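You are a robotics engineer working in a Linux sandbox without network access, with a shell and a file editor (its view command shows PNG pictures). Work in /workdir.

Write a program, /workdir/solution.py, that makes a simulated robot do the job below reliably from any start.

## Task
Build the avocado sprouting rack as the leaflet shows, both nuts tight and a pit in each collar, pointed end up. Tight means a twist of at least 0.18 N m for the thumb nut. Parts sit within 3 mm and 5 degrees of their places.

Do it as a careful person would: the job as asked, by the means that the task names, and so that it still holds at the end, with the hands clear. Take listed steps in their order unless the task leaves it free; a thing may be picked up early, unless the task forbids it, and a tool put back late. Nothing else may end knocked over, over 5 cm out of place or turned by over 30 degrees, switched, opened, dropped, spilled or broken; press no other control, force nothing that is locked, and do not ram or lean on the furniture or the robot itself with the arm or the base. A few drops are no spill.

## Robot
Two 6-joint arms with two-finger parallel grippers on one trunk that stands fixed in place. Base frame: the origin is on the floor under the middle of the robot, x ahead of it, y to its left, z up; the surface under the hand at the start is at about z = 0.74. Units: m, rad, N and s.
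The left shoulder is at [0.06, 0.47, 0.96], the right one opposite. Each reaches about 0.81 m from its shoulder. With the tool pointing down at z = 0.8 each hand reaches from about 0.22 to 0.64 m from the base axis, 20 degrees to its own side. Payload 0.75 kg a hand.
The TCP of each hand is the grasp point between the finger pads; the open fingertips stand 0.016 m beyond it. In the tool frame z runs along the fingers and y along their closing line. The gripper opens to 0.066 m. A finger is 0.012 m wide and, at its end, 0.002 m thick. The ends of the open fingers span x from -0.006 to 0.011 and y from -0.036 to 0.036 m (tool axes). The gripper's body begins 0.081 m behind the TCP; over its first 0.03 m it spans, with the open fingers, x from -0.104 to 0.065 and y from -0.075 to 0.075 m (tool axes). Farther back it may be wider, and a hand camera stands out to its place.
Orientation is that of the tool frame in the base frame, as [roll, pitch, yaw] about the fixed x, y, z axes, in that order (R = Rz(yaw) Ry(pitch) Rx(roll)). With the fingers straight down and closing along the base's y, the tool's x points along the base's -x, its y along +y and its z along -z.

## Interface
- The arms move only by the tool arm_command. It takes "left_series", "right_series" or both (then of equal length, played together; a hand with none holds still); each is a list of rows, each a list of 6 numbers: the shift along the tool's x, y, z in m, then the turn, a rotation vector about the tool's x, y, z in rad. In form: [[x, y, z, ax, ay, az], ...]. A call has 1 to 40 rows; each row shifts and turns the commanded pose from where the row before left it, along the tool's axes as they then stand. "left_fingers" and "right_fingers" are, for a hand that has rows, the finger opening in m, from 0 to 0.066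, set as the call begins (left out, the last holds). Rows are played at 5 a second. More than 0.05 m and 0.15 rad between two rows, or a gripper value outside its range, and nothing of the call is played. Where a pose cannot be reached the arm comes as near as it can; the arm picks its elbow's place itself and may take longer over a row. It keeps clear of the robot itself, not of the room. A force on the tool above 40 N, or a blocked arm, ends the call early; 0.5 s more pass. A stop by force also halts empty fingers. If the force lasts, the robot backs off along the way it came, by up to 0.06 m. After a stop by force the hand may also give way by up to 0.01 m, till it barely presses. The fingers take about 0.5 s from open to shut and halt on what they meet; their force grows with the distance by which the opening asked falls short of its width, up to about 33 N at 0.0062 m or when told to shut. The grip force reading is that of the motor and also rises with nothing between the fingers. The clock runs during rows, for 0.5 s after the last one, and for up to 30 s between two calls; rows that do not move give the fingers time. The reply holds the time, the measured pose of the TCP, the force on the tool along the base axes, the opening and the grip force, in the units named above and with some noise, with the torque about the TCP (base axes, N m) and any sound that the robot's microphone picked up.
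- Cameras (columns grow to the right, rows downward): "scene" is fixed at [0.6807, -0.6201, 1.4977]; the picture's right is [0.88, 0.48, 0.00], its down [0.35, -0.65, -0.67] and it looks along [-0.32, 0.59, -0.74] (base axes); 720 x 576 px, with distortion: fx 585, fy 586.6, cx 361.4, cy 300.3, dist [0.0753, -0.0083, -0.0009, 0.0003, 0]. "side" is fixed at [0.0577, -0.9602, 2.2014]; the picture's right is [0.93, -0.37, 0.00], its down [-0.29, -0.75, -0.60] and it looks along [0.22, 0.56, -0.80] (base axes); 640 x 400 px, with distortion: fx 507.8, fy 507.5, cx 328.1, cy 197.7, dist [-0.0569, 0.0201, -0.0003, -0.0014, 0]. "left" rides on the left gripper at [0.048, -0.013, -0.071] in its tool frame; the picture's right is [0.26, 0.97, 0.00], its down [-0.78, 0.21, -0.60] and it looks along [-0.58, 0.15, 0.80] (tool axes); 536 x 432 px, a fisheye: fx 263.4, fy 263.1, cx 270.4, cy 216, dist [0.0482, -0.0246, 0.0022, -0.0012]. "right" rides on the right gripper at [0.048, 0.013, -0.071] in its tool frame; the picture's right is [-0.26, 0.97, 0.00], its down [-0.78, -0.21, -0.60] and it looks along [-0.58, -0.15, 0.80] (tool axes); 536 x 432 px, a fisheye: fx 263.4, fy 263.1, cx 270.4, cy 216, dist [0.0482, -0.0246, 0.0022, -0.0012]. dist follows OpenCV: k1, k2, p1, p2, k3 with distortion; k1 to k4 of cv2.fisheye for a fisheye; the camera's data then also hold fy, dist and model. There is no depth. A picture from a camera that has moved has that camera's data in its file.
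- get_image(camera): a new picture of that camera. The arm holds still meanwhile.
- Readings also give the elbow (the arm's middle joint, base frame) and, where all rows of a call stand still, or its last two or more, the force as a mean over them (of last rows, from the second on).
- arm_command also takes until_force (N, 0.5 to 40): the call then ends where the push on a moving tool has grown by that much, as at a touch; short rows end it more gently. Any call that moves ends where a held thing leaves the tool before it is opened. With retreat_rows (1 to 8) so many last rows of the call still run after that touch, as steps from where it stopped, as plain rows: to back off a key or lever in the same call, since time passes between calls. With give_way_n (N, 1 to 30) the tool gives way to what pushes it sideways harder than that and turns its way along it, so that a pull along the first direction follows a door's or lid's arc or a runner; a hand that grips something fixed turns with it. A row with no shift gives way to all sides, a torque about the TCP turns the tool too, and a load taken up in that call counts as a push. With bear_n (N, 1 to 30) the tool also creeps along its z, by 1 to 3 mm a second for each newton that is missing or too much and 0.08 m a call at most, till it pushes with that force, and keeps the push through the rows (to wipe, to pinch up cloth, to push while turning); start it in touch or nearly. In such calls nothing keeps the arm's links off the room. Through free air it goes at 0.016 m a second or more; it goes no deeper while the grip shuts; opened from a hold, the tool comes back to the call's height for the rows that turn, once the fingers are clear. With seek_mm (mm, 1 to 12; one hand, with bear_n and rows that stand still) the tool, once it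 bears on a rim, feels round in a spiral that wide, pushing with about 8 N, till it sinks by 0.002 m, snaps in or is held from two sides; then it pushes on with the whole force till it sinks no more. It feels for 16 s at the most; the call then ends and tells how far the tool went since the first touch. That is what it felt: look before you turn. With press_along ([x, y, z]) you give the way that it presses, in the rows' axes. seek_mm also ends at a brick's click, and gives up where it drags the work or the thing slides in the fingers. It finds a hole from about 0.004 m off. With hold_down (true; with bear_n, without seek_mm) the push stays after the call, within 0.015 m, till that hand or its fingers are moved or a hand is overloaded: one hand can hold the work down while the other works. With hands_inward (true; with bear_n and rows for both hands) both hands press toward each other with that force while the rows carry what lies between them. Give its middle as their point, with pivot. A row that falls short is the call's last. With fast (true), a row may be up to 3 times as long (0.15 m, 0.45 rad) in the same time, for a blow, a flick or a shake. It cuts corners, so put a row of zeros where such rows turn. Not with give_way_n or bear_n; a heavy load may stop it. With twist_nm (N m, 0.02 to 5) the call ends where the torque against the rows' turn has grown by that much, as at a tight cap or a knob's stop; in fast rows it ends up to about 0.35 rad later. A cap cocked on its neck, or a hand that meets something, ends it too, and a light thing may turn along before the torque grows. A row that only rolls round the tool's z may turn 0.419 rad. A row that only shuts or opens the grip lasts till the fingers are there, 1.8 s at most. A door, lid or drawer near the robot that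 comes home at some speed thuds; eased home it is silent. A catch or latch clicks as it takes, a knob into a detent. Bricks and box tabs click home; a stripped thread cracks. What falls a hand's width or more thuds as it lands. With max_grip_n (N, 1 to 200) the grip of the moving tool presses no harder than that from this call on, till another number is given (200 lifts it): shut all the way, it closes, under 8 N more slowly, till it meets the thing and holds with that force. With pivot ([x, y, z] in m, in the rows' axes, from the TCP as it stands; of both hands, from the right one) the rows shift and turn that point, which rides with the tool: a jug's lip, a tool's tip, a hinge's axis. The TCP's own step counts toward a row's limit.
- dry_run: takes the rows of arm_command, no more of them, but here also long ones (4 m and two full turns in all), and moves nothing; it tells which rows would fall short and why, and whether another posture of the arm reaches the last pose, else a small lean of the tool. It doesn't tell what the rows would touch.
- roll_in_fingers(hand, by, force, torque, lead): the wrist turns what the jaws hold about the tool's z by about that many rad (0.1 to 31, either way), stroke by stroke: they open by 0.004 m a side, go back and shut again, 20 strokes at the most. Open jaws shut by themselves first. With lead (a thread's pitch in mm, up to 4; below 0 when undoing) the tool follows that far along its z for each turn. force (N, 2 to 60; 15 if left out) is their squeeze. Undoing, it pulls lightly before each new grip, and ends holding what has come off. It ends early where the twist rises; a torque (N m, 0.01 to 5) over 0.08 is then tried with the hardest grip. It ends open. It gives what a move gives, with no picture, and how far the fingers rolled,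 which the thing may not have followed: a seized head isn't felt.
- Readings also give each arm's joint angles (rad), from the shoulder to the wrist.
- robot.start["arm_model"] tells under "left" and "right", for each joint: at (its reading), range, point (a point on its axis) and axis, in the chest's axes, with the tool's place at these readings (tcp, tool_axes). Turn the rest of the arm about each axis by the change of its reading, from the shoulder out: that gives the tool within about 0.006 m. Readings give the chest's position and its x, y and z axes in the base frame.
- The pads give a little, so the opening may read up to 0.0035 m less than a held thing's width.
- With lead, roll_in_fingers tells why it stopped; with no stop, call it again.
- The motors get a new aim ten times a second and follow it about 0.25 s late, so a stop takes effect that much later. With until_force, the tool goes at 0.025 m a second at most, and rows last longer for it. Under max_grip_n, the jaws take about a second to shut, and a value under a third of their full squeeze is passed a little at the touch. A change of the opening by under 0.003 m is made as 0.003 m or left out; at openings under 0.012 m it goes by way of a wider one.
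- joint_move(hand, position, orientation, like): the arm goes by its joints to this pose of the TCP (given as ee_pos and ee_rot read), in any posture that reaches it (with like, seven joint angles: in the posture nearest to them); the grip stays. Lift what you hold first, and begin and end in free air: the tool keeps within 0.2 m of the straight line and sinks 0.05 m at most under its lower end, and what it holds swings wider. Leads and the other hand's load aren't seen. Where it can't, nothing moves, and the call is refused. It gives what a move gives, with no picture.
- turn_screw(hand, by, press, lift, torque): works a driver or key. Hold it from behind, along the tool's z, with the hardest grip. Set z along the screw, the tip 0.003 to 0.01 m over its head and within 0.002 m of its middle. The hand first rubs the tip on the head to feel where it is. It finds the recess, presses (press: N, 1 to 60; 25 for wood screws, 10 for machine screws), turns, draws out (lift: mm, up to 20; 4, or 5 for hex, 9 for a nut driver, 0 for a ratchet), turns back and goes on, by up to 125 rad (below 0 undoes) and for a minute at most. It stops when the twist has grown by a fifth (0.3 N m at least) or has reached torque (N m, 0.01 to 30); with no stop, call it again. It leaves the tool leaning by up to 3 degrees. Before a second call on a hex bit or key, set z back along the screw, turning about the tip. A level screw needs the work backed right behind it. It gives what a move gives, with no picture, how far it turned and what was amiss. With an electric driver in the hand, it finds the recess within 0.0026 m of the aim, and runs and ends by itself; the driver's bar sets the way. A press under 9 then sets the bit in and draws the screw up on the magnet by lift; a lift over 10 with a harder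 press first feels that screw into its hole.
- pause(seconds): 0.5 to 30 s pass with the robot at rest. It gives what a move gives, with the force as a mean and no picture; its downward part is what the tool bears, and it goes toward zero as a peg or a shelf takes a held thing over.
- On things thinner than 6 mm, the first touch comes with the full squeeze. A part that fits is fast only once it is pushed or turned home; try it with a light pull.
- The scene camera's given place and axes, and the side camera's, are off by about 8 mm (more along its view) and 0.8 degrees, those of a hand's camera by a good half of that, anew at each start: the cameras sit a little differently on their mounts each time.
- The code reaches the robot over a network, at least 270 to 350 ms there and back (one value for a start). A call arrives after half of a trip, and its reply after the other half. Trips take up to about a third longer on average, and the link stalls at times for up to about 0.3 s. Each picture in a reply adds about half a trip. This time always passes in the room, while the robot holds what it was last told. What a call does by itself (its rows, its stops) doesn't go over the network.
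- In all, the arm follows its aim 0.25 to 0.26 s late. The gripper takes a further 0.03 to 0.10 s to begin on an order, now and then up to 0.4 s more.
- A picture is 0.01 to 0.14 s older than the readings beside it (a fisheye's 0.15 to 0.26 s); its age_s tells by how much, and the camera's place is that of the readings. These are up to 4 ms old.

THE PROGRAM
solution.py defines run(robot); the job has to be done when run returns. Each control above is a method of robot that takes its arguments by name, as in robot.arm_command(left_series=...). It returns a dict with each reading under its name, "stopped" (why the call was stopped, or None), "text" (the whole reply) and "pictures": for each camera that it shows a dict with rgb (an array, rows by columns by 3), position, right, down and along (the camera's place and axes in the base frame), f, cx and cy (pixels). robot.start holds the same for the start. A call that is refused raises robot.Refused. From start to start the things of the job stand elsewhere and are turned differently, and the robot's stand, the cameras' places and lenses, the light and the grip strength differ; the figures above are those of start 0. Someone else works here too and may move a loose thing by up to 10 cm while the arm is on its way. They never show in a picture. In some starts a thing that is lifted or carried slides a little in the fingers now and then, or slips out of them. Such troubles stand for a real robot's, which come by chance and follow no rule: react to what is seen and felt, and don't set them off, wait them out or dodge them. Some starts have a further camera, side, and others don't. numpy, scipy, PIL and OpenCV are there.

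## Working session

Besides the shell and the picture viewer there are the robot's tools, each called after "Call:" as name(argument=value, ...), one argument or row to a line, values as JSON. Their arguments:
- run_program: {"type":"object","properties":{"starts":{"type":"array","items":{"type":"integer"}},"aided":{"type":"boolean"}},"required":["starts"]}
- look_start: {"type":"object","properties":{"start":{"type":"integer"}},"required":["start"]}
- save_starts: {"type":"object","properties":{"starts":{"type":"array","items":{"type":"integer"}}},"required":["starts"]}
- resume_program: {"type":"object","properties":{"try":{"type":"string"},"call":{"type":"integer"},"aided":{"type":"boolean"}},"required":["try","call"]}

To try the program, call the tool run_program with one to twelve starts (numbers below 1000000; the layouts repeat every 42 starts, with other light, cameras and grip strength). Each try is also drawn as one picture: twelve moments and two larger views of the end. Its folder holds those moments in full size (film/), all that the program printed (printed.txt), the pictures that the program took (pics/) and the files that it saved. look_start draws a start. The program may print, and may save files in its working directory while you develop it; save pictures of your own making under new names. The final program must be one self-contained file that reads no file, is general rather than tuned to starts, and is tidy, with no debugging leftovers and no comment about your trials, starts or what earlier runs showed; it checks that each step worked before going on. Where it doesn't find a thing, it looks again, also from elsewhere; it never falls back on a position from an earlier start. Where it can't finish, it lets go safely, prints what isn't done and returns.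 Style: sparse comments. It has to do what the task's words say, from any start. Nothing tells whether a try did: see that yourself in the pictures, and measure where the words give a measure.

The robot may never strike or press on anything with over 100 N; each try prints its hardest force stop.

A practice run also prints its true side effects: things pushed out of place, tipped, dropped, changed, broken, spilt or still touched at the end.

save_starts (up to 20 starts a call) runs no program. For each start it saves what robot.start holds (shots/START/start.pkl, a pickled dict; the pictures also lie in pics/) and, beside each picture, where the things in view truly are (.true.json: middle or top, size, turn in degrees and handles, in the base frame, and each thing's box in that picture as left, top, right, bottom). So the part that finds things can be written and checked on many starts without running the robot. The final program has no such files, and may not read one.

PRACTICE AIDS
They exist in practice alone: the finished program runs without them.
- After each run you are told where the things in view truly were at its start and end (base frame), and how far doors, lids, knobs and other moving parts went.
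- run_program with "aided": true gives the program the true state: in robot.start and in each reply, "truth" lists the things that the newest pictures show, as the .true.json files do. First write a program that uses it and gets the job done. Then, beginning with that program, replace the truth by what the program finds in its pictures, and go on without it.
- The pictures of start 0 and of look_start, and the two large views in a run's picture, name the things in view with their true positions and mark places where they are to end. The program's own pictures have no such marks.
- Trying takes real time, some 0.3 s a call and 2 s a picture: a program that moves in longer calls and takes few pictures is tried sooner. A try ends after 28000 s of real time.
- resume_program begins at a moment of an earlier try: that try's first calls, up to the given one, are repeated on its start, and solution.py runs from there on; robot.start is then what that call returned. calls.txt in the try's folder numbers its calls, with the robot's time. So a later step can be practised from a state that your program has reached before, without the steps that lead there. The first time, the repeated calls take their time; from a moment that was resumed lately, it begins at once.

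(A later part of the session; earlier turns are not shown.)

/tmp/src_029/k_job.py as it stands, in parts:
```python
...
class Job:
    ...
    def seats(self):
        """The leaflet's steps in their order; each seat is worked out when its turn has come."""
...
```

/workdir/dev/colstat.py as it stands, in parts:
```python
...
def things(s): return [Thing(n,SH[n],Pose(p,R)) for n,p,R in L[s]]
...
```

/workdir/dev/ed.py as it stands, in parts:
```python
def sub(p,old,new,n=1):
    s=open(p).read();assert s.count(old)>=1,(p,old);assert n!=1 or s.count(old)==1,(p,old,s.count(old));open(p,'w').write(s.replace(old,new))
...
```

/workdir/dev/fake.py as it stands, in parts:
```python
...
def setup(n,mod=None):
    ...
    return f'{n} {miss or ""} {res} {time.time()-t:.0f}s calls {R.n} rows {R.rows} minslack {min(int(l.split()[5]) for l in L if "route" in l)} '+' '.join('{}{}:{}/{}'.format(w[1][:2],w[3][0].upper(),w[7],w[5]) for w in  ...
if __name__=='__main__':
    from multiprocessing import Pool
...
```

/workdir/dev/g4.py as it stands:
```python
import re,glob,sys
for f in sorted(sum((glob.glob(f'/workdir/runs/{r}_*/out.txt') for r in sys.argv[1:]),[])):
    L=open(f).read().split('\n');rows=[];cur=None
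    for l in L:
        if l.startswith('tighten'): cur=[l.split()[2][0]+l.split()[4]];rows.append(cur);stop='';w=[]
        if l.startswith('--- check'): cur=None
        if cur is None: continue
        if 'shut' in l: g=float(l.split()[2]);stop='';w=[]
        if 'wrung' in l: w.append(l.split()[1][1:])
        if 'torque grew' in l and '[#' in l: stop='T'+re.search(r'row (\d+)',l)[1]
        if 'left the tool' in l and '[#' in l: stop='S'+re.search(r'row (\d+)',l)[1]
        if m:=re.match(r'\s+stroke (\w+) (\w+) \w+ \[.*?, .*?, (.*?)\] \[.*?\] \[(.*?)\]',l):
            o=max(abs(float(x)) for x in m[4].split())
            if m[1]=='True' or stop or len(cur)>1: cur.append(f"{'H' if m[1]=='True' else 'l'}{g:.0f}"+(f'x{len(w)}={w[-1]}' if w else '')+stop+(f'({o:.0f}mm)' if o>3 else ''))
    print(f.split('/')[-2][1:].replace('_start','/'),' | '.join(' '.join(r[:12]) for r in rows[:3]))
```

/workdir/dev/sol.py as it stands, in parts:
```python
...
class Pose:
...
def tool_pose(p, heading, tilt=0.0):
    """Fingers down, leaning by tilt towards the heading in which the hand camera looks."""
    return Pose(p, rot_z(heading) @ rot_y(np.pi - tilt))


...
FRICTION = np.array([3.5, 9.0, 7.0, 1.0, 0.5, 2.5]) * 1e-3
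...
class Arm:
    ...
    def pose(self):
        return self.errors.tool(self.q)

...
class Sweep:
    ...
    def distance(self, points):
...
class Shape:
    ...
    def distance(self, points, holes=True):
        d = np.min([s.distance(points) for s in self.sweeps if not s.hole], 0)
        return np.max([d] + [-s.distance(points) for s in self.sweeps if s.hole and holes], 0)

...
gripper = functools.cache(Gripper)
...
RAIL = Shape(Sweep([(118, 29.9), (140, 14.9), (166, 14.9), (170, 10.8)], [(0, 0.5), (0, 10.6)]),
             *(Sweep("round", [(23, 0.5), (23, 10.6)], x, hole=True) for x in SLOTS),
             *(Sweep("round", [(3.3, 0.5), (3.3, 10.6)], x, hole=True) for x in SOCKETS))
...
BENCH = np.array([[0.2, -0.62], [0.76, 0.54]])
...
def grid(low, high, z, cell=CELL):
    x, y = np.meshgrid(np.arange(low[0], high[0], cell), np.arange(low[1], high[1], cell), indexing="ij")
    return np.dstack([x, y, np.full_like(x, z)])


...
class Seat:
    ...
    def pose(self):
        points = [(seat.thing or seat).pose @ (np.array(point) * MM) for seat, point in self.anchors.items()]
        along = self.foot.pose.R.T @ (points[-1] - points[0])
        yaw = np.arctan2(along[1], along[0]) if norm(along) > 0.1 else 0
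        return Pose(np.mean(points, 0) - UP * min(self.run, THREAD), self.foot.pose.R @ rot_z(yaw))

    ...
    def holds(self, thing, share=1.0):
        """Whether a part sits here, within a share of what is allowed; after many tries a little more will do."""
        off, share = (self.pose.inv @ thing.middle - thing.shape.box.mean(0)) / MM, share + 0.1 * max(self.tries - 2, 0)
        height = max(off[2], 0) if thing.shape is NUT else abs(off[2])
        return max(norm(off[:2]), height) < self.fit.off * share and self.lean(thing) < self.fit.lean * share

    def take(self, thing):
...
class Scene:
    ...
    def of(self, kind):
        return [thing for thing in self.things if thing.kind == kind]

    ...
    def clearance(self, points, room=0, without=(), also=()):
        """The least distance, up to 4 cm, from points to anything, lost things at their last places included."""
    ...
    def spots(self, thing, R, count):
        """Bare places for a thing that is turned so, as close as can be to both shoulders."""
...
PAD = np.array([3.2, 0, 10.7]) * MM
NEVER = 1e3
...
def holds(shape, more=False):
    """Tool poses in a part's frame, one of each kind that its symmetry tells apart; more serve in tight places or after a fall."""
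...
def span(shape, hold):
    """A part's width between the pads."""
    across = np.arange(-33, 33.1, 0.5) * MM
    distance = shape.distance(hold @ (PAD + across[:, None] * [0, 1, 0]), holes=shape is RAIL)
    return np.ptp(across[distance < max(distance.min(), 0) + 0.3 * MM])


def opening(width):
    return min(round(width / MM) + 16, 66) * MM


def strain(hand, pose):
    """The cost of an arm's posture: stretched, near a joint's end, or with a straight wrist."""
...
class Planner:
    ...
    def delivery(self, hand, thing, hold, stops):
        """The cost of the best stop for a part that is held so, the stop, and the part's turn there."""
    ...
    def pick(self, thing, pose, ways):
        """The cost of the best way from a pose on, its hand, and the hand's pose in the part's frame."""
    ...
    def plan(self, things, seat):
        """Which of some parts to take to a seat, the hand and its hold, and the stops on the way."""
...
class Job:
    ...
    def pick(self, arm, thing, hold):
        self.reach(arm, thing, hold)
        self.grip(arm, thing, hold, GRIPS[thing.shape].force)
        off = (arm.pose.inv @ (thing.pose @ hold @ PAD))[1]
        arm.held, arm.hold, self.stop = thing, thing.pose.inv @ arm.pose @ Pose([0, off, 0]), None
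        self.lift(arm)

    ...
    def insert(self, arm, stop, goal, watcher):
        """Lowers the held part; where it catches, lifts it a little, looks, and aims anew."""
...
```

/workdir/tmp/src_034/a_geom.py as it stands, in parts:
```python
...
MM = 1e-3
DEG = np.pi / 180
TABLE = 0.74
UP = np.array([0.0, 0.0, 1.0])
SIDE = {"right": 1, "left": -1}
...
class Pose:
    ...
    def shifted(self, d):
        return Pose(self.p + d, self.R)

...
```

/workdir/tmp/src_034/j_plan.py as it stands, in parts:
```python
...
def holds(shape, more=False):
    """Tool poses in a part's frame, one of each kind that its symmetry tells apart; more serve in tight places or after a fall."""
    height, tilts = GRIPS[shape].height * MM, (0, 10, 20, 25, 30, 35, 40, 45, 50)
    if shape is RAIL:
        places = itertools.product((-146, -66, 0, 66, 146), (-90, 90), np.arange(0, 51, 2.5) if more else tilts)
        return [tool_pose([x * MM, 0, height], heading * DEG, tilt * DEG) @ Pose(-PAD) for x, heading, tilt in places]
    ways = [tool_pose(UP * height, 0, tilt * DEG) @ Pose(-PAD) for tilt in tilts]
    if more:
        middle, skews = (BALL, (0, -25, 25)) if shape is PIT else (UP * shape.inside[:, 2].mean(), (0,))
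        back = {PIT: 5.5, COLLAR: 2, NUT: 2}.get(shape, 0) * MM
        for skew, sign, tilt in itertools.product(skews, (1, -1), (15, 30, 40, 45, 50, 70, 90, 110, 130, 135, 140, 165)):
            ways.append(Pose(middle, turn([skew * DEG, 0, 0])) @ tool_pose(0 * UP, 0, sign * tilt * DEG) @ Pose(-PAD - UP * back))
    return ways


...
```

```bash
cd /workdir; for s in $(seq 20 31); do echo "== $s $(grep -h '^pick rail' runs/034_start$s/out.txt | awk '{print $4,$6,"tilt",$8}' | tr '\n' ' ') | $(grep -h inspected runs/034_start$s/out.txt | sed 's/.*lean \([0-9.]*\).*/\1/' | tr '\n' ' ')"; done; cd dev; python3 g4.py 034 | cut -c1-200 | head -40
```

```text
== 20 left 8.6 tilt 20  | 0.5 1.7 0.6 0.8 
== 21 right 3.9 tilt 0 right 2.5 tilt 0  | 4.4 1.7 0.4 0.9 2.1 
== 22 right 3.9 tilt 10  | 1.3 0.7 0.9 1.3 
== 23 right 10.2 tilt 20  | 1.2 2.0 0.6 0.5 
== 24 right 4.4 tilt 10  | 4.2 0.5 3.1 2.0 1.5 
== 25 right 4.1 tilt 10  | 3.5 1.5 1.3 0.7 0.6 
== 26 right 4.5 tilt 10  | 2.6 1.1 3.5 2.1 1.2 
== 27 right 8.3 tilt 35  | 3.2 2.0 1.2 1.8 
== 28 right 7.0 tilt 30  | 2.1 1.4 1.9 0.5 
== 29 right 5.1 tilt 20  | 0.8 2.6 1.7 1.4 
== 30 left 5.8 tilt 20  | 10.4 4.1 0.8 8.9 0.6 0.5 1.6 
== 31 right 8.5 tilt 30  | 1.2 1.1 0.6 1.2 
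34/20 l0 H33x7=.28 H33x1=.34 H33x1=.28 H33T8 H34x1=.23 H33x1=.27 H33T4 | r0 H33x6=.14 H33T6 H33T4
34/21 l0 H33x3=.15 H33x4=.29 H33T5 H33T5 | r0 H33x7=.29 H33x1=.13(4mm) H33T8 H33x1=.31 H33x1=.18 H33T8
34/22 l10 H33x7=.23 H33T8 H33T8 | r0 H33x6=.07T9(3mm) H33T8
34/23 l0 H33x8=.35(6mm) H32T4 H33T4 | r0 H33x2=.15 H34x1=.14 H33x4=.31 H33T8 H32x1=.18(4mm) H33T8
34/24 l0 H21x7=.26(4mm) H21x1=.18 H21x1=.2(4mm) H21x1=.23(3mm) H21x1=.17 H21x1=.25 H21x1=.23 H21x1=.22 H21x1=.34 H21x1=.22 | r0 H21x6=.16 H21T6 H21x1=.35 H21T6
34/25 l0 H33x7=.22 H33T5 H33T6 | r0 H33x7=.3 H32T8(3mm) H33x1=.18 H32x1=.19 H33x1=.2 H33T8
34/26 l0 H26x6=.24 H26x1=.2 H26T4 H26T4 | r0 H26x6=.17 H26x1=.18 H26T5 H26T5
34/27 l0 H33x6=.11T9 H33T8 | r0 H33x6=.19 H33T8 H33T6
34/28 l0 H30x2=.14 H30x5=.29 H30T3 H30T4 | r0 H29x7=.25 H30T3 H30T4
34/29 l25 H32x5=.08 H33x3=.19 H33T3 H33T3 | r0 H33x8=.29(3mm) H33T5 H33T5
34/30 l0 H29x7=.15 H30x1=.16 H29T4 H28T4 | r0 H29x7=.26 H29T6 H29T7
34/31 l25 | l30 H27x4=.08 H27x4=.3 H27T6 H27T6 | r0 H27x6=.11 H27x1=.16 H28T3 H27T4
```

```bash
cd /workdir/dev; cat > g26.py <<'E'
from fake import *
sol.FRICTION[:]=1e-6
def place(J,b,r):
    S=J.scene;d=b.p-S.base.pose.p
    for t in S.things:
        if t.kind not in('base','rail'): t.pose=t.pose.shifted(d*[.5,1,0])
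    S.base.pose=S.home=b;S.of('rail')[0].pose=r
    G=grid(*BENCH,TABLE);edge=min(b.p[0]-.15,.32);S.bare=np.maximum(np.minimum(G[...,0]-edge,.17-abs(G[...,1]-b.p[1])),0)
def posts(J):
    for seat,p in zip(J.seats,J.scene.of('post')): p.pose=seat.pose;seat.take(p)
if __name__=='__main__':
    J,R=setup(34);posts(J);S,P=J.scene,J.planner;rail=S.of('rail')[0];seat=J.seats[2]
    for more in (False,True):
        stops=P.stops(rail,seat,more);print(more,[(round(c,1),(s.pose.p/MM).round()) for c,s in stops])
        print([(s.pose.p/MM).round() for s in S.spots(rail,seat.pose.R,4)])
    for hand in SIDE:
        for h in holds(RAIL):
            tool=rail.pose@h;st=max(strain(hand,tool),strain(hand,tool.shifted(UP*.025)))
            if st<NEVER:
                bulk=gripper(round(opening(span(RAIL,h))/MM));gap=S.clearance(tool@bulk.points,bulk.room,[rail])
                print(hand,((h@PAD)[0]/MM).round(),round(h.yaw/DEG),round(180-h.lean/DEG),f'strain {st:.1f} gap {gap/MM:.1f} onward {P.delivery(hand,rail,h,stops)[0]:.1f}')
E
OMP_NUM_THREADS=1 python3 g26.py; sed -n 1,187p ../src/a_geom.py | grep -n "Q_LOW\|HAND\|UPPER\|LOWER\|def tool_pose" -A1 | head -50
```

```text
False [(0, array([493., -15., 823.]))]
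[]
True [(0, array([493., -15., 823.]))]
[]
right 0.0 -90 45 strain 3.1 gap -6.1 onward 1.8
right 0.0 -90 50 strain 2.6 gap -12.7 onward 2.2
right 66.0 -90 30 strain 3.1 gap -4.0 onward 1.5
right 66.0 -90 35 strain 1.8 gap -4.6 onward 1.8
right 66.0 -90 40 strain 1.4 gap -7.7 onward 2.1
right 66.0 -90 45 strain 1.2 gap -7.8 onward 2.5
right 66.0 -90 50 strain 1.2 gap -15.0 onward 2.9
right 146.0 -90 20 strain 3.5 gap -7.3 onward 3.7
right 146.0 -90 25 strain 1.7 gap -6.9 onward 3.9
right 146.0 -90 30 strain 1.0 gap -8.0 onward 4.1
right 146.0 -90 35 strain 0.7 gap -8.1 onward 4.5
right 146.0 -90 40 strain 1.0 gap -12.4 onward 4.9
right 146.0 -90 45 strain 1.9 gap -12.2 onward 5.4
right 146.0 -90 50 strain 2.1 gap -15.0 onward 5.7
left -146.0 -90 20 strain 2.9 gap -3.1 onward 3.7
left -146.0 -90 25 strain 1.9 gap -3.1 onward 3.9
left -146.0 -90 30 strain 1.4 gap -3.0 onward 4.2
left -146.0 -90 35 strain 1.3 gap -6.2 onward 4.5
left -146.0 -90 40 strain 1.2 gap -13.8 onward 4.8
left -146.0 -90 45 strain 1.3 gap -14.3 onward 5.2
left -146.0 -90 50 strain 1.4 gap -15.4 onward 5.6
121:def tool_pose(p, heading, tilt=0.0):
122-    """Fingers down, leaning by tilt towards the heading in which the hand camera looks."""
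--
128:UPPER_ARM = np.array([0.06, 0.0, 0.3])
129-FOREARM = 0.3
130:HAND = 0.1997
131:Q_LOW = np.array([-2.9, -1.6, 0.4, -1.9, 0.16, -2.85])
132-Q_HIGH = np.array([2.9, 1.18, 2.9, 1.9, 2.0, 2.85])
--
147:    e = s + R1 @ UPPER_ARM
148-    w = e + R2[:, 2] * FOREARM
--
150:    return Pose(w + R4[:, 2] * HAND, R4 @ rot_z(q[5])), np.array([s, s, e, w, w, w]), axes
151-
--
159:    w = pose.p - pose.R[:, 2] * HAND - shoulder(hand)
160:    a, d = norm(UPPER_ARM), norm(w)
161-    cos = (d * d - a * a - FOREARM ** 2) / (2 * a * FOREARM)
--
164:    bend, offset = np.arccos(cos), np.arctan2(UPPER_ARM[0], UPPER_ARM[2])
165-    q0 = np.arctan2(w[1], w[0])
```

```bash
cd /workdir/dev; cat > g27.py <<'E'
from g26 import *
J,R=setup(34);posts(J);S,P=J.scene,J.planner;rail=S.of('rail')[0]
for t in S.things: print(t.kind,(t.pose.p/MM).round(),end='; ')
print()
for hand in SIDE:
    for h in holds(RAIL):
        tool=rail.pose@h;st=max(strain(hand,tool),strain(hand,tool.shifted(UP*.025)))
        if st<NEVER and 180-h.lean/DEG<36:
            bulk=gripper(round(opening(span(RAIL,h))/MM));pts=tool@bulk.points
            g={i:(t.distance(pts)-bulk.room) for i,t in enumerate(S.things) if t is not rail};i=min(g,key=lambda i:g[i].min());k=g[i].argmin()
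            print(hand,((h@PAD)[0]/MM).round(),round(180-h.lean/DEG),S.things[i].kind,(S.things[i].pose.p/MM).round(),round(g[i].min()/MM,1),'tool pt',(bulk.points[k]/MM).round(),round(bulk.room[k]/MM,1),'table',round(((pts[:,2]-S.table-bulk.room).min())/MM,1))
E
OMP_NUM_THREADS=1 python3 g27.py; grep -n "class Gripper" -A40 ../src/*.py | cut -d- -f3- | head -60
```

```text
rail [606. -30. 740.]; post [474. 136. 747.]; post [ 513. -166.  747.]; vase [ 521. -280.  744.]; yellow [522. 235. 744.]; pit [370. 324. 744.]; vase [ 527. -365.  744.]; blue [358. 240. 744.]; pit [445. 322. 744.]; vase [ 606. -274.  744.]; white [604. 233. 744.]; pit [520. 320. 744.]; vase [ 612. -359.  744.]; red [440. 237. 744.]; pit [595. 318. 744.]; nut [ 372. -292.  744.]; nut [ 377. -372.  744.]; holder [ 445. -327.  749.]; base [493. -15. 740.]; 
right 66.0 30 post [ 513. -166.  747.] -4.0 tool pt [  66.  -32. -100.] 7.0 table 2.6
right 66.0 35 post [ 513. -166.  747.] -4.6 tool pt [  66.  -32. -100.] 7.0 table 2.5
right 146.0 20 vase [ 606. -274.  744.] -7.3 tool pt [ 17. -77. -73.] 7.0 table 3.1
right 146.0 25 vase [ 606. -274.  744.] -6.9 tool pt [  4. -77. -85.] 7.0 table 2.8
right 146.0 30 vase [ 606. -274.  744.] -8.0 tool pt [  4. -77. -73.] 7.0 table 2.6
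right 146.0 35 post [ 513. -166.  747.] -8.1 tool pt [  66.   32. -100.] 7.0 table 2.5
left -146.0 20 post [474. 136. 747.] -3.1 tool pt [ 54.  32. -84.] 7.0 table 3.1
left -146.0 25 post [474. 136. 747.] -3.1 tool pt [ 54.  32. -69.] 6.9 table 2.8
left -146.0 30 post [474. 136. 747.] -3.0 tool pt [ 42.  32. -84.] 7.0 table 2.6
left -146.0 35 post [474. 136. 747.] -6.2 tool pt [ 30.  46. -97.] 7.0 table 2.5
../src/f_shapes.py:92:class Gripper:
    """A gripper's bulk at an opening in mm: boxes, and points on them with the room that each needs."""

    BODY = np.array([[[-22, -77, -97], [30, 77, -73]], [[30, -32, -100], [66, 32, -69]], [[-104, -28, -138], [-60, 28, -94]],
                     [[-60, -25, -133], [20, 25, -97]], [[-45, -45, -245], [45, 45, -132]]]) * MM

    def __init__(self, opening):
        corners = finger_corners(opening * MM)
        rings = np.linspace(corners[:, :-1], corners[:, 1:], 4, axis=2)
        slices = np.concatenate([rings[:, :, :-1], rings[:, :, 1:]], 3).reshape(-1, 8, 3)
        self.boxes = np.concatenate([self.BODY, np.stack([slices.min(1), slices.max(1)], 1)])
        self.box = np.array([self.boxes.min((0, 1)), self.boxes.max((0, 1))])
        points = [np.linspace(rings, np.roll(rings, 1, 3), 3, endpoint=False).reshape(-1, 3)]
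        for low, high in self.BODY:
            inside = np.stack(np.meshgrid(*(np.linspace(a, b, 2 + int((b - a) / 0.016)) for a, b in zip(low, high))), -1)
            points.append(inside[((inside == low) | (inside == high)).any(-1)])
        self.points = np.concatenate(points)
        self.room = np.interp(self.points[:, 2], [-0.07, -0.02, 0.01], [7 * MM, 1.5 * MM, 0])

    def distance(self, points):
        beyond = np.maximum(self.boxes[:, 0] - points[:, None], points[:, None] - self.boxes[:, 1])
        return norm(np.maximum(beyond, 0)).min(1)

    def hides(self, points, eye):
        return np.any([np.less(*crossing(box + [[-1.5 * MM], [1.5 * MM]], points, eye)[1:]) for box in self.boxes], 0)


gripper = functools.cache(Gripper)
```

```bash
cd /workdir/dev; cat > g28.py <<'E'
"""rail plans over jittered layouts, with finer holds"""
from g26 import *
old=sol.holds
def variant(xs):
    def holds(shape,more=False):
        if shape is RAIL and more: return [tool_pose([x*MM,0,9.5*MM],h*DEG,t*DEG)@Pose(-PAD) for x in xs for h in (-90,90) for t in np.arange(0,51,2.5)]
        return old(shape,more)
    return holds
def attempt(J):
    S=J.scene;t=time.time()
    try:
        th,hand,h,stops=J.planner.plan(S.of('rail'),J.seats[2]);c=J.planner.pick(th,th.pose,[(J.planner.delivery(hand,th,h,stops)[0],hand,h)])[0]
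        return f'{hand[0]}{(h@PAD)[0]/MM:.0f}/{180-h.lean/DEG:.0f}:{c:.1f}'
    except Failed: return 'FAIL'
def one(n):
    J,R=setup(n);posts(J);S=J.scene;b,r=S.base.pose,S.of('rail')[0].pose;sol.holds=old;out=[attempt(J)]
    if out[0]=='FAIL' or float(out[0].split(':')[1])>11:
        sol.holds=variant((-158,-146,-108,-88,-66,-44,-22,0,22,44,66,88,108,146,158));out.append(attempt(J))
        return f'{n} base {(b.p[:2]/MM).round()} {b.yaw/DEG:.0f} rail {(r.p[:2]/MM).round()} {r.yaw/DEG:.0f} {out}'
if __name__=='__main__':
    from multiprocessing import Pool
    for r in Pool(2).imap(one,range(20,420)):
        if r: print(r,flush=True)
E
time OMP_NUM_THREADS=1 timeout 560 python3 g28.py
```

```text
34 base [493. -15.] -83 rail [606. -30.] -76 ['FAIL', 'r44/38:9.2']
55 base [567. -73.] -87 rail [677. -92.] -92 ['FAIL', 'FAIL']
74 base [520. -29.] -87 rail [626. -43.] -91 ['FAIL', 'r88/30:10.0']
95 base [558. -71.] -98 rail [664. -62.] -94 ['r146/20:11.8', 'r146/20:11.8']
134 base [522. -30.] -90 rail [631. -54.] -82 ['FAIL', 'r44/40:9.8']
154 base [511. -24.] -90 rail [623. -24.] -101 ['l-146/35:12.6', 'l-146/35:12.6']
174 base [521. -17.] -81 rail [633. -19.] -85 ['FAIL', 'l-158/25:12.3']
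194 base [519. -15.] -95 rail [614. -14.] -94 ['r146/13:12.3', 'r88/30:10.4']
234 base [517. -32.] -80 rail [629. -61.] -88 ['FAIL', 'FAIL']
255 base [566. -89.] -85 rail [666. -87.] -86 ['FAIL', 'r88/30:10.8']
275 base [570. -76.] -84 rail [663. -97.] -83 ['FAIL', 'FAIL']
287 base [465. -27.] -102 rail [635.  -9.] -77 ['r66/50:12.3', 'r66/50:12.3']
315 base [566. -73.] -100 rail [670. -79.] -101 ['r146/15:13.6', 'r88/35:11.1']
317 base [478.  18.] -80 rail [630.   8.] -97 ['l-146/35:11.2', 'l-146/35:11.2']
375 base [570. -71.] -95 rail [667. -62.] -95 ['FAIL', 'FAIL']
384 base [485.  -9.] -88 rail [617. -12.] -99 ['l-146/35:11.3', 'l-146/35:11.3']
414 base [506. -28.] -90 rail [622. -37.] -97 ['l-146/35:13.0', 'l-146/35:13.0']
415 base [565. -79.] -84 rail [664. -67.] -80 ['r66/40:11.2', 'r66/40:11.2']
real	2m53.772s
user	5m30.191s
sys	0m0.717s
```

```bash
cd /workdir; cat > tmp/e9.py <<'E'
import sys;sys.path.insert(0,'/workdir/dev')
from ed import *
sub('/workdir/src/j_plan.py','''        places = itertools.product((-146, -66, 0, 66, 146), (-90, 90), np.arange(0, 51, 2.5) if more else tilts)
''','''        along = (-158, -146, *range(-110, 111, 22), 146, 158) if more else (-146, -66, 0, 66, 146)
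        places = itertools.product(along, (-90, 90), np.arange(0, 51, 2.5) if more else tilts)
''')
E
python3 tmp/e9.py; python3 dev/build.py; f=runs/034_start31/out.txt; n=$(grep -n TROUBLE $f | head -1 | cut -d: -f1); sed -n "$((n-50)),$((n+14))p" $f | grep -v "settled\|route" | cut -c1-170
```

```text
    shut 0.0248 13.6
    stroke False 0 0 [0.0, 0.02, 0.09] [-2.1, 1.1, -1.7] [ 0.1  0.7 -4.5]
    shut 0.0248 13.3
    stroke False 0 0 [0.08, -0.01, 0.1] [-0.1, -0.6, 1.2] [ 1.4  0.1 -1.4]
      align 2.5 0.61/510 [-0.2 -0.4 -0.9] [-0.  -0.   0.2] [ 1.6 -1.2  0.3]
      fit#240 nut 0.64/120/0.41 [0.3 0.7 0.2] [0.0 0.1 1.0]
    height [-0.1  0.1  0.2] 0.7
    shut 0.0248 13.8
    stroke False 0 0 [-0.04, -0.02, 0.05] [-0.9, -0.4, 0.1] [ 2.5  0.5 -1.3]
    shut 0.0248 12.7
    stroke False 0 0 [0.01, 0.0, 0.05] [1.5, -2.4, 0.5] [ 2.9 -0.5  0.8]
      align 2.5 0.55/502 [ 0.7 -0.3 -0.3] [0.  0.  0.6] [ 1.5 -1.4 -0.5]
      fit#252 nut 0.59/121/0.48 [-0.5 -0.1 0.3] [-0.3 0.7 0.1]
    height [ 0.1 -0.3  0.3] 1.3
    shut 0.0248 13.1
    stroke False 0 0 [-0.06, -0.06, 0.07] [-3.8, 1.4, -0.7] [ 0.4  0.2 -2.4]
    shut 0.0252 13.4
    stroke False 0 0 [-0.01, 0.02, 0.08] [-2.3, 1.4, -1.0] [-0.4 -0.  -4.2]
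      align 2.5 0.60/512 [0.3 0.1 0.2] [-0.   0.  -0.5] [ 3.  -1.8 -0.7]
      fit#267 nut 0.59/121/0.48 [-0.1 -0.1 0.2] [-0.3 0.4 -0.0]
    height [ 0.3 -0.3  0.2] 2.0
    shut 0.0252 13.1
    stroke False 0 0 [-0.08, -0.01, 0.08] [-2.3, -0.7, 0.8] [ 1.2 -0.2 -0.5]
    shut 0.0252 13.5
    stroke False 0 0 [-0.06, -0.01, 0.04] [0.0, -1.8, 3.1] [ 1.3  0.4 -1.8]
      align 2.5 0.56/503 [-0.   0.4  0.2] [-0. -0. -1.] [ 1.5 -0.9 -0.3]
      fit#277 nut 0.60/120/0.37 [0.1 -0.3 0.1] [-0.2 0.5 0.1]
    height [ 0.6 -0.2  0.1] 2.7
    shut 0.0252 13.0
    stroke False 0 0 [0.03, 0.04, 0.1] [-0.6, -0.4, 1.1] [ 2.8 -0.4 -1.1]
    shut 0.0256 12.5
    stroke False 0 0 [0.02, -0.03, 0.02] [-4.0, 3.0, 0.8] [-0.2 -0.5 -1.6]
      align 2.5 0.56/499 [-0.2 -0.7 -0.3] [0. 0. 1.] [-0.7  0.3 -0.1]
      fit#288 nut 0.61/121/0.41 [-0.0 0.5 0.1] [-0.2 0.6 -0.1]
    height [ 0.1 -0.4  0.1] 3.3
    shut 0.0256 12.3
    stroke False 0 0 [0.03, -0.02, 0.05] [0.0, -1.1, 0.3] [ 0.8 -1.4 -1.6]
    shut 0.0 0.0
TROUBLE the nut is not where it should be
      align 2.5 0.32/456 [ 3.   3.3 -0.2] [ 0.  -0.  -0.8] [ 1.2 -1.1 -0.3]
      align 10.0 0.66/455 [5.8 1.4 0.5] [ 0.1  0.  -3.2] [ 1.2 -1.1 -0.3]
      align 3.0 0.63/593 [ 0.9 -1.1 -1.4] [-0.1 -0.2  0.1] [0. 0. 0.]
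      align 3.0 0.72/580 [ 0.1 -0.  -0.3] [0.1 0.3 0.1] [0. 0. 0.]
      fit#310 base 0.54/524/0.87 [-0.0 0.0 -0.0] [0.0 -0.0 0.0]
      align 2.5 0.63/593 [ 0.3 -0.8 -1.2] [0.  0.  0.1] [0. 0. 0.]
      align 3.0 0.73/479 [-0.4  0.9  1. ] [-0.1  0.6 -0.2] [ 0.4 -0.7 -1. ]
```

```bash
cd /workdir; for s in 22 28; do f=runs/034_start$s/out.txt; for n in $(grep -n TROUBLE $f | cut -d: -f1); do echo "=== $s line $n"; sed -n "$((n-14)),$((n+1))p" $f | grep -v "settled\|route" | cut -c1-170; done; done
```

```text
=== 22 line 124
    gap [ 2.3  5.3 15.3]
      align 2.5 0.69/192 [-0.1 -0.1 -0.4] [ 0. -0. -0.] [0.2 0.3 0.3]
      align 3.0 0.67/141 [-0.1 -3.1 -1. ] [-0.2  0.   0.3] [ 0.1  0.2 -0.1]
      fit#170 base 0.68/333/0.67 [0.0 -0.0 -0.0] [-0.0 -0.0 -0.0] | post 0.60/304/0.77 [-0.0 -0.4 0.4] [-0.2 -0.0 0.2]
    sunk to 10: [ 2.4  0.5 16.1] 0.3 [0.0, -0.4, 0.8]
    sunk to 6: [ 2.9  1.6 15.4] 4.5 [0.5, -1.0, 5.0]
    sunk to 4: [ 4.   1.9 15.3] 3.6 [0.9, -1.4, 4.1]
    sunk to -2: [ 5.3  3.2 15.3] 7.3 [-2.3, -3.6, 7.8]
      align 2.5 0.68/188 [-0.3 -0.   0.2] [-0.   0.   0.1] [ 0.1  0.2 -0.1]
      align 3.0 0.69/131 [ 0.1 -3.1 -1.1] [-0.2 -0.   0.2] [0.  0.1 0. ]
      fit#182 base 0.68/319/0.64 [0.0 -0.0 -0.0] [0.0 0.0 -0.0] | post 0.59/301/0.79 [-0.1 -0.4 0.3] [0.1 -0.1 -0.2]
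    gap [ 6.   4.7 15.9]
TROUBLE the post does not go in
   lost base [ 454. -127.  743.] 0.68 319 0.64
=== 22 line 756
  deliver red by left to [298.  25. 742.] cost 4.2 spot lean 0
      fit#844 red 0.66/220/0.85 [0.4 -0.5 -0.4] [-0.1 -0.0 0.0]
    sunk to -2: [ 1.2 -2.2  1. ] 0.7 [-1.2, 1.9, 0.8]
    sunk to -4: [ 1.9 -3.3  0.3] 5.8 [-0.5, -2.3, 5.9]
      fit#852 red 0.71/223/0.85 [-0.1 1.0 0.7] [0.0 -0.1 0.7]
  placed red off [3.3 2.  0.7] lean 0.1 [ 0.  -0.1] holds 
--- checkpoint 852 t=1799.2 real=2905
pick red by right cost 0.2 tilt 10 heading 66 lean 0
      fit#855 red 0.07/221/0.12 [-1.0 -0.7 -0.4] [-0.2 -0.0 -0.1]
      fit#855 red 0.07/219/0.02 [3.6 3.8 -0.1] [0.0 0.1 -3.2]
TROUBLE the red collar is not where it should be
   lost red [300.  22. 743.] 0.07 219 0.02
=== 28 line 173
      align 3.0 0.63/238 [-0.7 -0.5  1.4] [-0.1  0.5 -0.1] [ 0.1  0.  -0. ]
      fit#225 base 0.61/461/0.84 [0.0 -0.0 0.0] [-0.0 -0.0 0.0] | post 0.58/210/0.76 [-0.1 0.0 0.2] [-0.0 -0.2 0.0]
    gap [-0.2  0.  13.2]
      align 2.5 0.67/227 [-0.2 -0.   0.2] [ 0. -0. -0.] [ 0.1  0.  -0. ]
      align 3.0 0.62/243 [-0.3 -0.3  1.2] [-0.1  0.7  0. ] [ 0.1 -0.   0.1]
      fit#228 base 0.64/469/0.85 [0.0 -0.0 0.0] [-0.0 -0.0 0.0] | post 0.59/211/0.72 [0.0 0.0 -0.1] [-0.0 0.1 -0.1]
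    sunk to 10: [ 1.1  1.3 14.6] 1.2 [0.1, 1.2, 1.7]
    sunk to 6: [ 0.5  1.2 13.4] 11.0 [-3.0, -0.7, 11.5]
      align 2.5 0.64/223 [ 0.1  0.2 -0.3] [ 0. -0.  0.] [ 0.1 -0.   0.1]
      align 3.0 0.63/241 [-0.8 -0.7  1.5] [-0.1  0.4 -0. ] [ 0.1  0.1 -0.1]
      fit#241 base 0.63/462/0.84 [0.0 -0.0 0.0] [-0.0 -0.0 0.0] | post 0.56/213/0.74 [-0.0 0.0 0.1] [0.0 -0.0 0.5]
    gap [-0.6 -0.2 13.8]
TROUBLE the post does not go in
   lost base [445. -20. 742.] 0.63 462 0.84
=== 28 line 261
  deliver nut by right to [275.   2. 741.] cost 4.4 spot lean 0
      fit#332 nut 0.60/76/0.72 [0.4 0.6 0.9] [0.1 -0.1 0.1]
    sunk to -2: [-0.5  2.6  1.4] 0.0 [-1.5, -2.6, 0.2]
    sunk to -4: [-0.2  2.1 -0.8] 0.7 [-1.7, -2.2, 0.9]
      fit#340 nut 0.64/96/0.95 [-0.4 -2.3 0.1] [-0.3 -0.0 -0.5]
  placed nut off [ 0.1 -0.5  0.1] lean 0.3 [-0.3 -0. ] holds 
--- checkpoint 340 t=699.0 real=1140
pick nut by left cost 0.2 tilt 0 heading -72 lean 0
      fit#343 nut 0.12/96/0.01 [2.8 -0.8 -0.1] [0.0 -0.1 -0.2]
      fit#343 nut 0.14/97/0.01 [8.2 -0.1 0.1] [0.1 -0.1 -0.7]
TROUBLE the nut is not where it should be
   lost nut [275.   2. 741.] 0.14 97 0.01
```

```bash
cd /workdir; awk '$1>=286 && $1<=303' runs/034_start31/calls.log | sed 's/right_ee_pos.*stops so far/ /; s/left_joint angles: \[[^]]*\]//' | cut -c1-420; ls runs/034_start31/pics | awk -F_ '$1>=286 && $1<=312' | grep png
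```

```text
286 arm_command {'left_series': 3, 'left_fingers': 0.042} | t: 673.8 left_ee_pos: [0.5217, 0.073, 0.8537] left_ee_rot: [-3.126, 0.344, 1.285] left_contact_force: [1.1, -0.7, 0.0] left_mean force: [1.22, -0.95, 0.79] left_torque: [0.08, 0.04, 0.01] left_grip_width: 0.0425 left_grip_force: 0.1  right_ee_pos: [0.293, -0.3746, 1.0221] right_ee_rot: [3.103, 0.0, -3.091] right_contact_force: [0.2, -0.9, -0.3] right_mean fo
287 arm_command {'left_series': 15, 'fast': True} | t: 677.7 left_ee_pos: [0.5271, 0.0703, 0.8724] left_ee_rot: [3.018, 0.476, -2.909] left_contact_force: [-0.3, -0.2, 1.5] left_torque: [-0.03, 0.02, -0.06] left_grip_width: 0.0425 left_grip_force: 0.1  right_ee_pos: [0.293, -0.3746, 1.0221] right_ee_rot: [3.103, 0.0, -3.091] right_contact_force: [-0.3, -1.0, -0.7] right_torque: [0.01, 0.01, 0.01] right_grip_width: 0.
289 arm_command {'left_series': 2} | t: 679.7 left_ee_pos: [0.5246, 0.0722, 0.8649] left_ee_rot: [3.005, 0.473, -2.913] left_contact_force: [0.3, 0.2, 1.6] left_torque: [0.02, 0.04, -0.04] left_grip_width: 0.0425 left_grip_force: 0.0  right_ee_pos: [0.293, -0.3746, 1.0221] right_ee_rot: [3.103, 0.0, -3.091] right_contact_force: [-0.1, 0.1, 0.1] right_torque: [0.0, -0.02, 0.01] right_grip_width: 0.0659 right_grip_forc
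290 arm_command {'left_series': 6, 'max_grip_n': 15, 'left_fingers': 0.0} | t: 682.6 left_ee_pos: [0.5228, 0.0725, 0.8603] left_ee_rot: [2.993, 0.468, -2.92] left_contact_force: [0.2, -0.5, 0.5] left_mean force: [-0.14, 0.38, 1.09] left_torque: [0.11, 0.07, 0.0] left_grip_width: 0.0256 left_grip_force: 12.3  right_ee_pos: [0.293, -0.3746, 1.0221] right_ee_rot: [3.103, 0.0, -3.091] right_contact_force: [0.8, 0.6, 0.6]
291 arm_command {'left_series': 15, 'fast': True, 'twist_nm': 0.13} | t: 686.5 left_ee_pos: [0.5197, 0.07, 0.8516] left_ee_rot: [-3.117, 0.344, 1.281] left_contact_force: [0.0, -1.1, 0.3] left_torque: [0.03, -0.02, 0.05] left_grip_width: 0.0256 left_grip_force: 13.9  right_ee_pos: [0.293, -0.3746, 1.0221] right_ee_rot: [3.103, 0.0, -3.091] right_contact_force: [-0.2, 0.0, 0.1] right_torque: [0.01, 0.04, 0.0] right_gr
292 arm_command {'left_series': 3, 'left_fingers': 0.042} | t: 688.1 left_ee_pos: [0.5219, 0.073, 0.8513] left_ee_rot: [-3.117, 0.34, 1.284] left_contact_force: [-0.2, 0.2, 0.7] left_mean force: [-0.15, -0.54, 0.51] left_torque: [-0.06, -0.02, 0.01] left_grip_width: 0.0425 left_grip_force: 0.0  right_ee_pos: [0.293, -0.3746, 1.0221] right_ee_rot: [3.103, 0.0, -3.091] right_contact_force: [-0.3, -0.8, -0.1] right_mean
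293 arm_command {'left_series': 15, 'fast': True} | t: 692.0 left_ee_pos: [0.5237, 0.0692, 0.8615] left_ee_rot: [3.007, 0.469, -2.913] left_contact_force: [-2.5, 2.7, 0.8] left_torque: [-0.02, 0.02, -0.06] left_grip_width: 0.0425 left_grip_force: 0.1  right_ee_pos: [0.293, -0.3746, 1.0221] right_ee_rot: [3.103, 0.0, -3.091] right_contact_force: [-0.2, 0.1, 0.3] right_torque: [-0.01, -0.03, 0.02] right_grip_width: 0.0
294 arm_command {'left_series': 2} | t: 693.3 left_ee_pos: [0.5228, 0.0707, 0.8611] left_ee_rot: [3.0, 0.468, -2.913] left_contact_force: [-0.3, 0.1, -0.1] left_torque: [0.0, 0.01, 0.0] left_grip_width: 0.0425 left_grip_force: 0.1  right_ee_pos: [0.293, -0.3746, 1.0221] right_ee_rot: [3.103, 0.0, -3.091] right_contact_force: [0.1, -0.6, -0.4] right_torque: [-0.01, 0.05, 0.02] right_grip_width: 0.0659 right_grip_force
295 arm_command {'left_series': 2} | t: 694.6 left_ee_pos: [0.5233, 0.0711, 0.8613] left_ee_rot: [2.999, 0.471, -2.915] left_contact_force: [-0.8, -2.2, -1.0] left_torque: [-0.02, 0.02, -0.01] left_grip_width: 0.0425 left_grip_force: 0.5  right_ee_pos: [0.293, -0.3746, 1.0221] right_ee_rot: [3.103, 0.0, -3.091] right_contact_force: [0.2, 0.0, 0.3] right_torque: [-0.01, -0.03, -0.01] right_grip_width: 0.0659 right_gri
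296 arm_command {'left_series': 6, 'max_grip_n': 15, 'left_fingers': 0.0} | t: 698.3 left_ee_pos: [0.5228, 0.0714, 0.8591] left_ee_rot: [2.991, 0.468, -2.927] left_contact_force: [-1.2, 1.0, -0.4] left_mean force: [0.19, -0.9, -0.5] left_torque: [0.0, -0.04, -0.03] left_grip_width: 0.0 left_grip_force: 0.0  right_ee_pos: [0.293, -0.3746, 1.0221] right_ee_rot: [3.103, 0.0, -3.091] right_contact_force: [-0.3, 0.4, -0.5
297 arm_command {'left_series': 3, 'left_fingers': 0.0} | t: 699.8 left_ee_pos: [0.5229, 0.0713, 0.8592] left_ee_rot: [2.993, 0.468, -2.925] left_contact_force: [-1.1, -0.7, -1.0] left_mean force: [-0.88, 0.73, -0.24] left_torque: [-0.01, 0.02, -0.04] left_grip_width: 0.0 left_grip_force: 0.0  right_ee_pos: [0.293, -0.3746, 1.0221] right_ee_rot: [3.103, 0.0, -3.091] right_contact_force: [0.3, 0.3, 0.0] right_mean for
298 arm_command {'left_series': 10} | t: 702.7 left_ee_pos: [0.5131, 0.0818, 0.9324] left_ee_rot: [2.983, 0.457, -2.913] left_contact_force: [0.1, 0.3, -1.7] left_torque: [0.0, -0.01, 0.02] left_grip_width: 0.0 left_grip_force: 0.0  right_ee_pos: [0.293, -0.3746, 1.0221] right_ee_rot: [3.103, 0.0, -3.091] right_contact_force: [-0.4, 0.0, 0.2] right_torque: [-0.02, -0.01, -0.01] right_grip_width: 0.0659 right_grip_for
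299 arm_command {'left_series': 35, 'left_fingers': 0.066} | t: 710.7 left_ee_pos: [0.2895, 0.3994, 1.0193] left_ee_rot: [3.046, -0.051, 3.077] left_contact_force: [2.1, -0.9, 0.2] left_torque: [0.01, -0.05, 0.03] left_grip_width: 0.0655 left_grip_force: 0.0  right_ee_pos: [0.293, -0.3746, 1.0221] right_ee_rot: [3.103, 0.0, -3.091] right_contact_force: [0.7, 0.6, 0.2] right_torque: [-0.05, -0.01, 0.02] right_grip_wid
300 arm_command {'right_series': 24, 'right_fingers': 0.066} | t: 716.4 left_ee_pos: [0.2889, 0.3996, 1.0187] left_ee_rot: [3.045, -0.052, 3.077] left_contact_force: [1.2, -1.2, 0.5] left_torque: [0.07, -0.02, -0.02] left_grip_width: 0.0655 left_grip_force: 0.0  right_ee_pos: [0.4437, -0.016, 0.9566] right_ee_rot: [3.133, 0.621, -2.234] right_contact_force: [-2.5, -3.4, 0.7] right_torque: [-0.05, 0.01, -0.03] right_g
302 arm_command {'right_series': 15, 'right_fingers': 0.066} | t: 720.9 left_ee_pos: [0.2886, 0.3998, 1.0185] left_ee_rot: [3.045, -0.052, 3.077] left_contact_force: [1.3, -0.4, 0.2] left_torque: [0.02, -0.03, 0.01] left_grip_width: 0.0655 left_grip_force: 0.0  right_ee_pos: [0.3506, 0.0052, 0.9539] right_ee_rot: [3.126, 0.333, -2.916] right_contact_force: [-1.4, -2.9, -0.8] right_torque: [0.06, 0.02, 0.01] right_gri
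292_left.png
308_left.png
```

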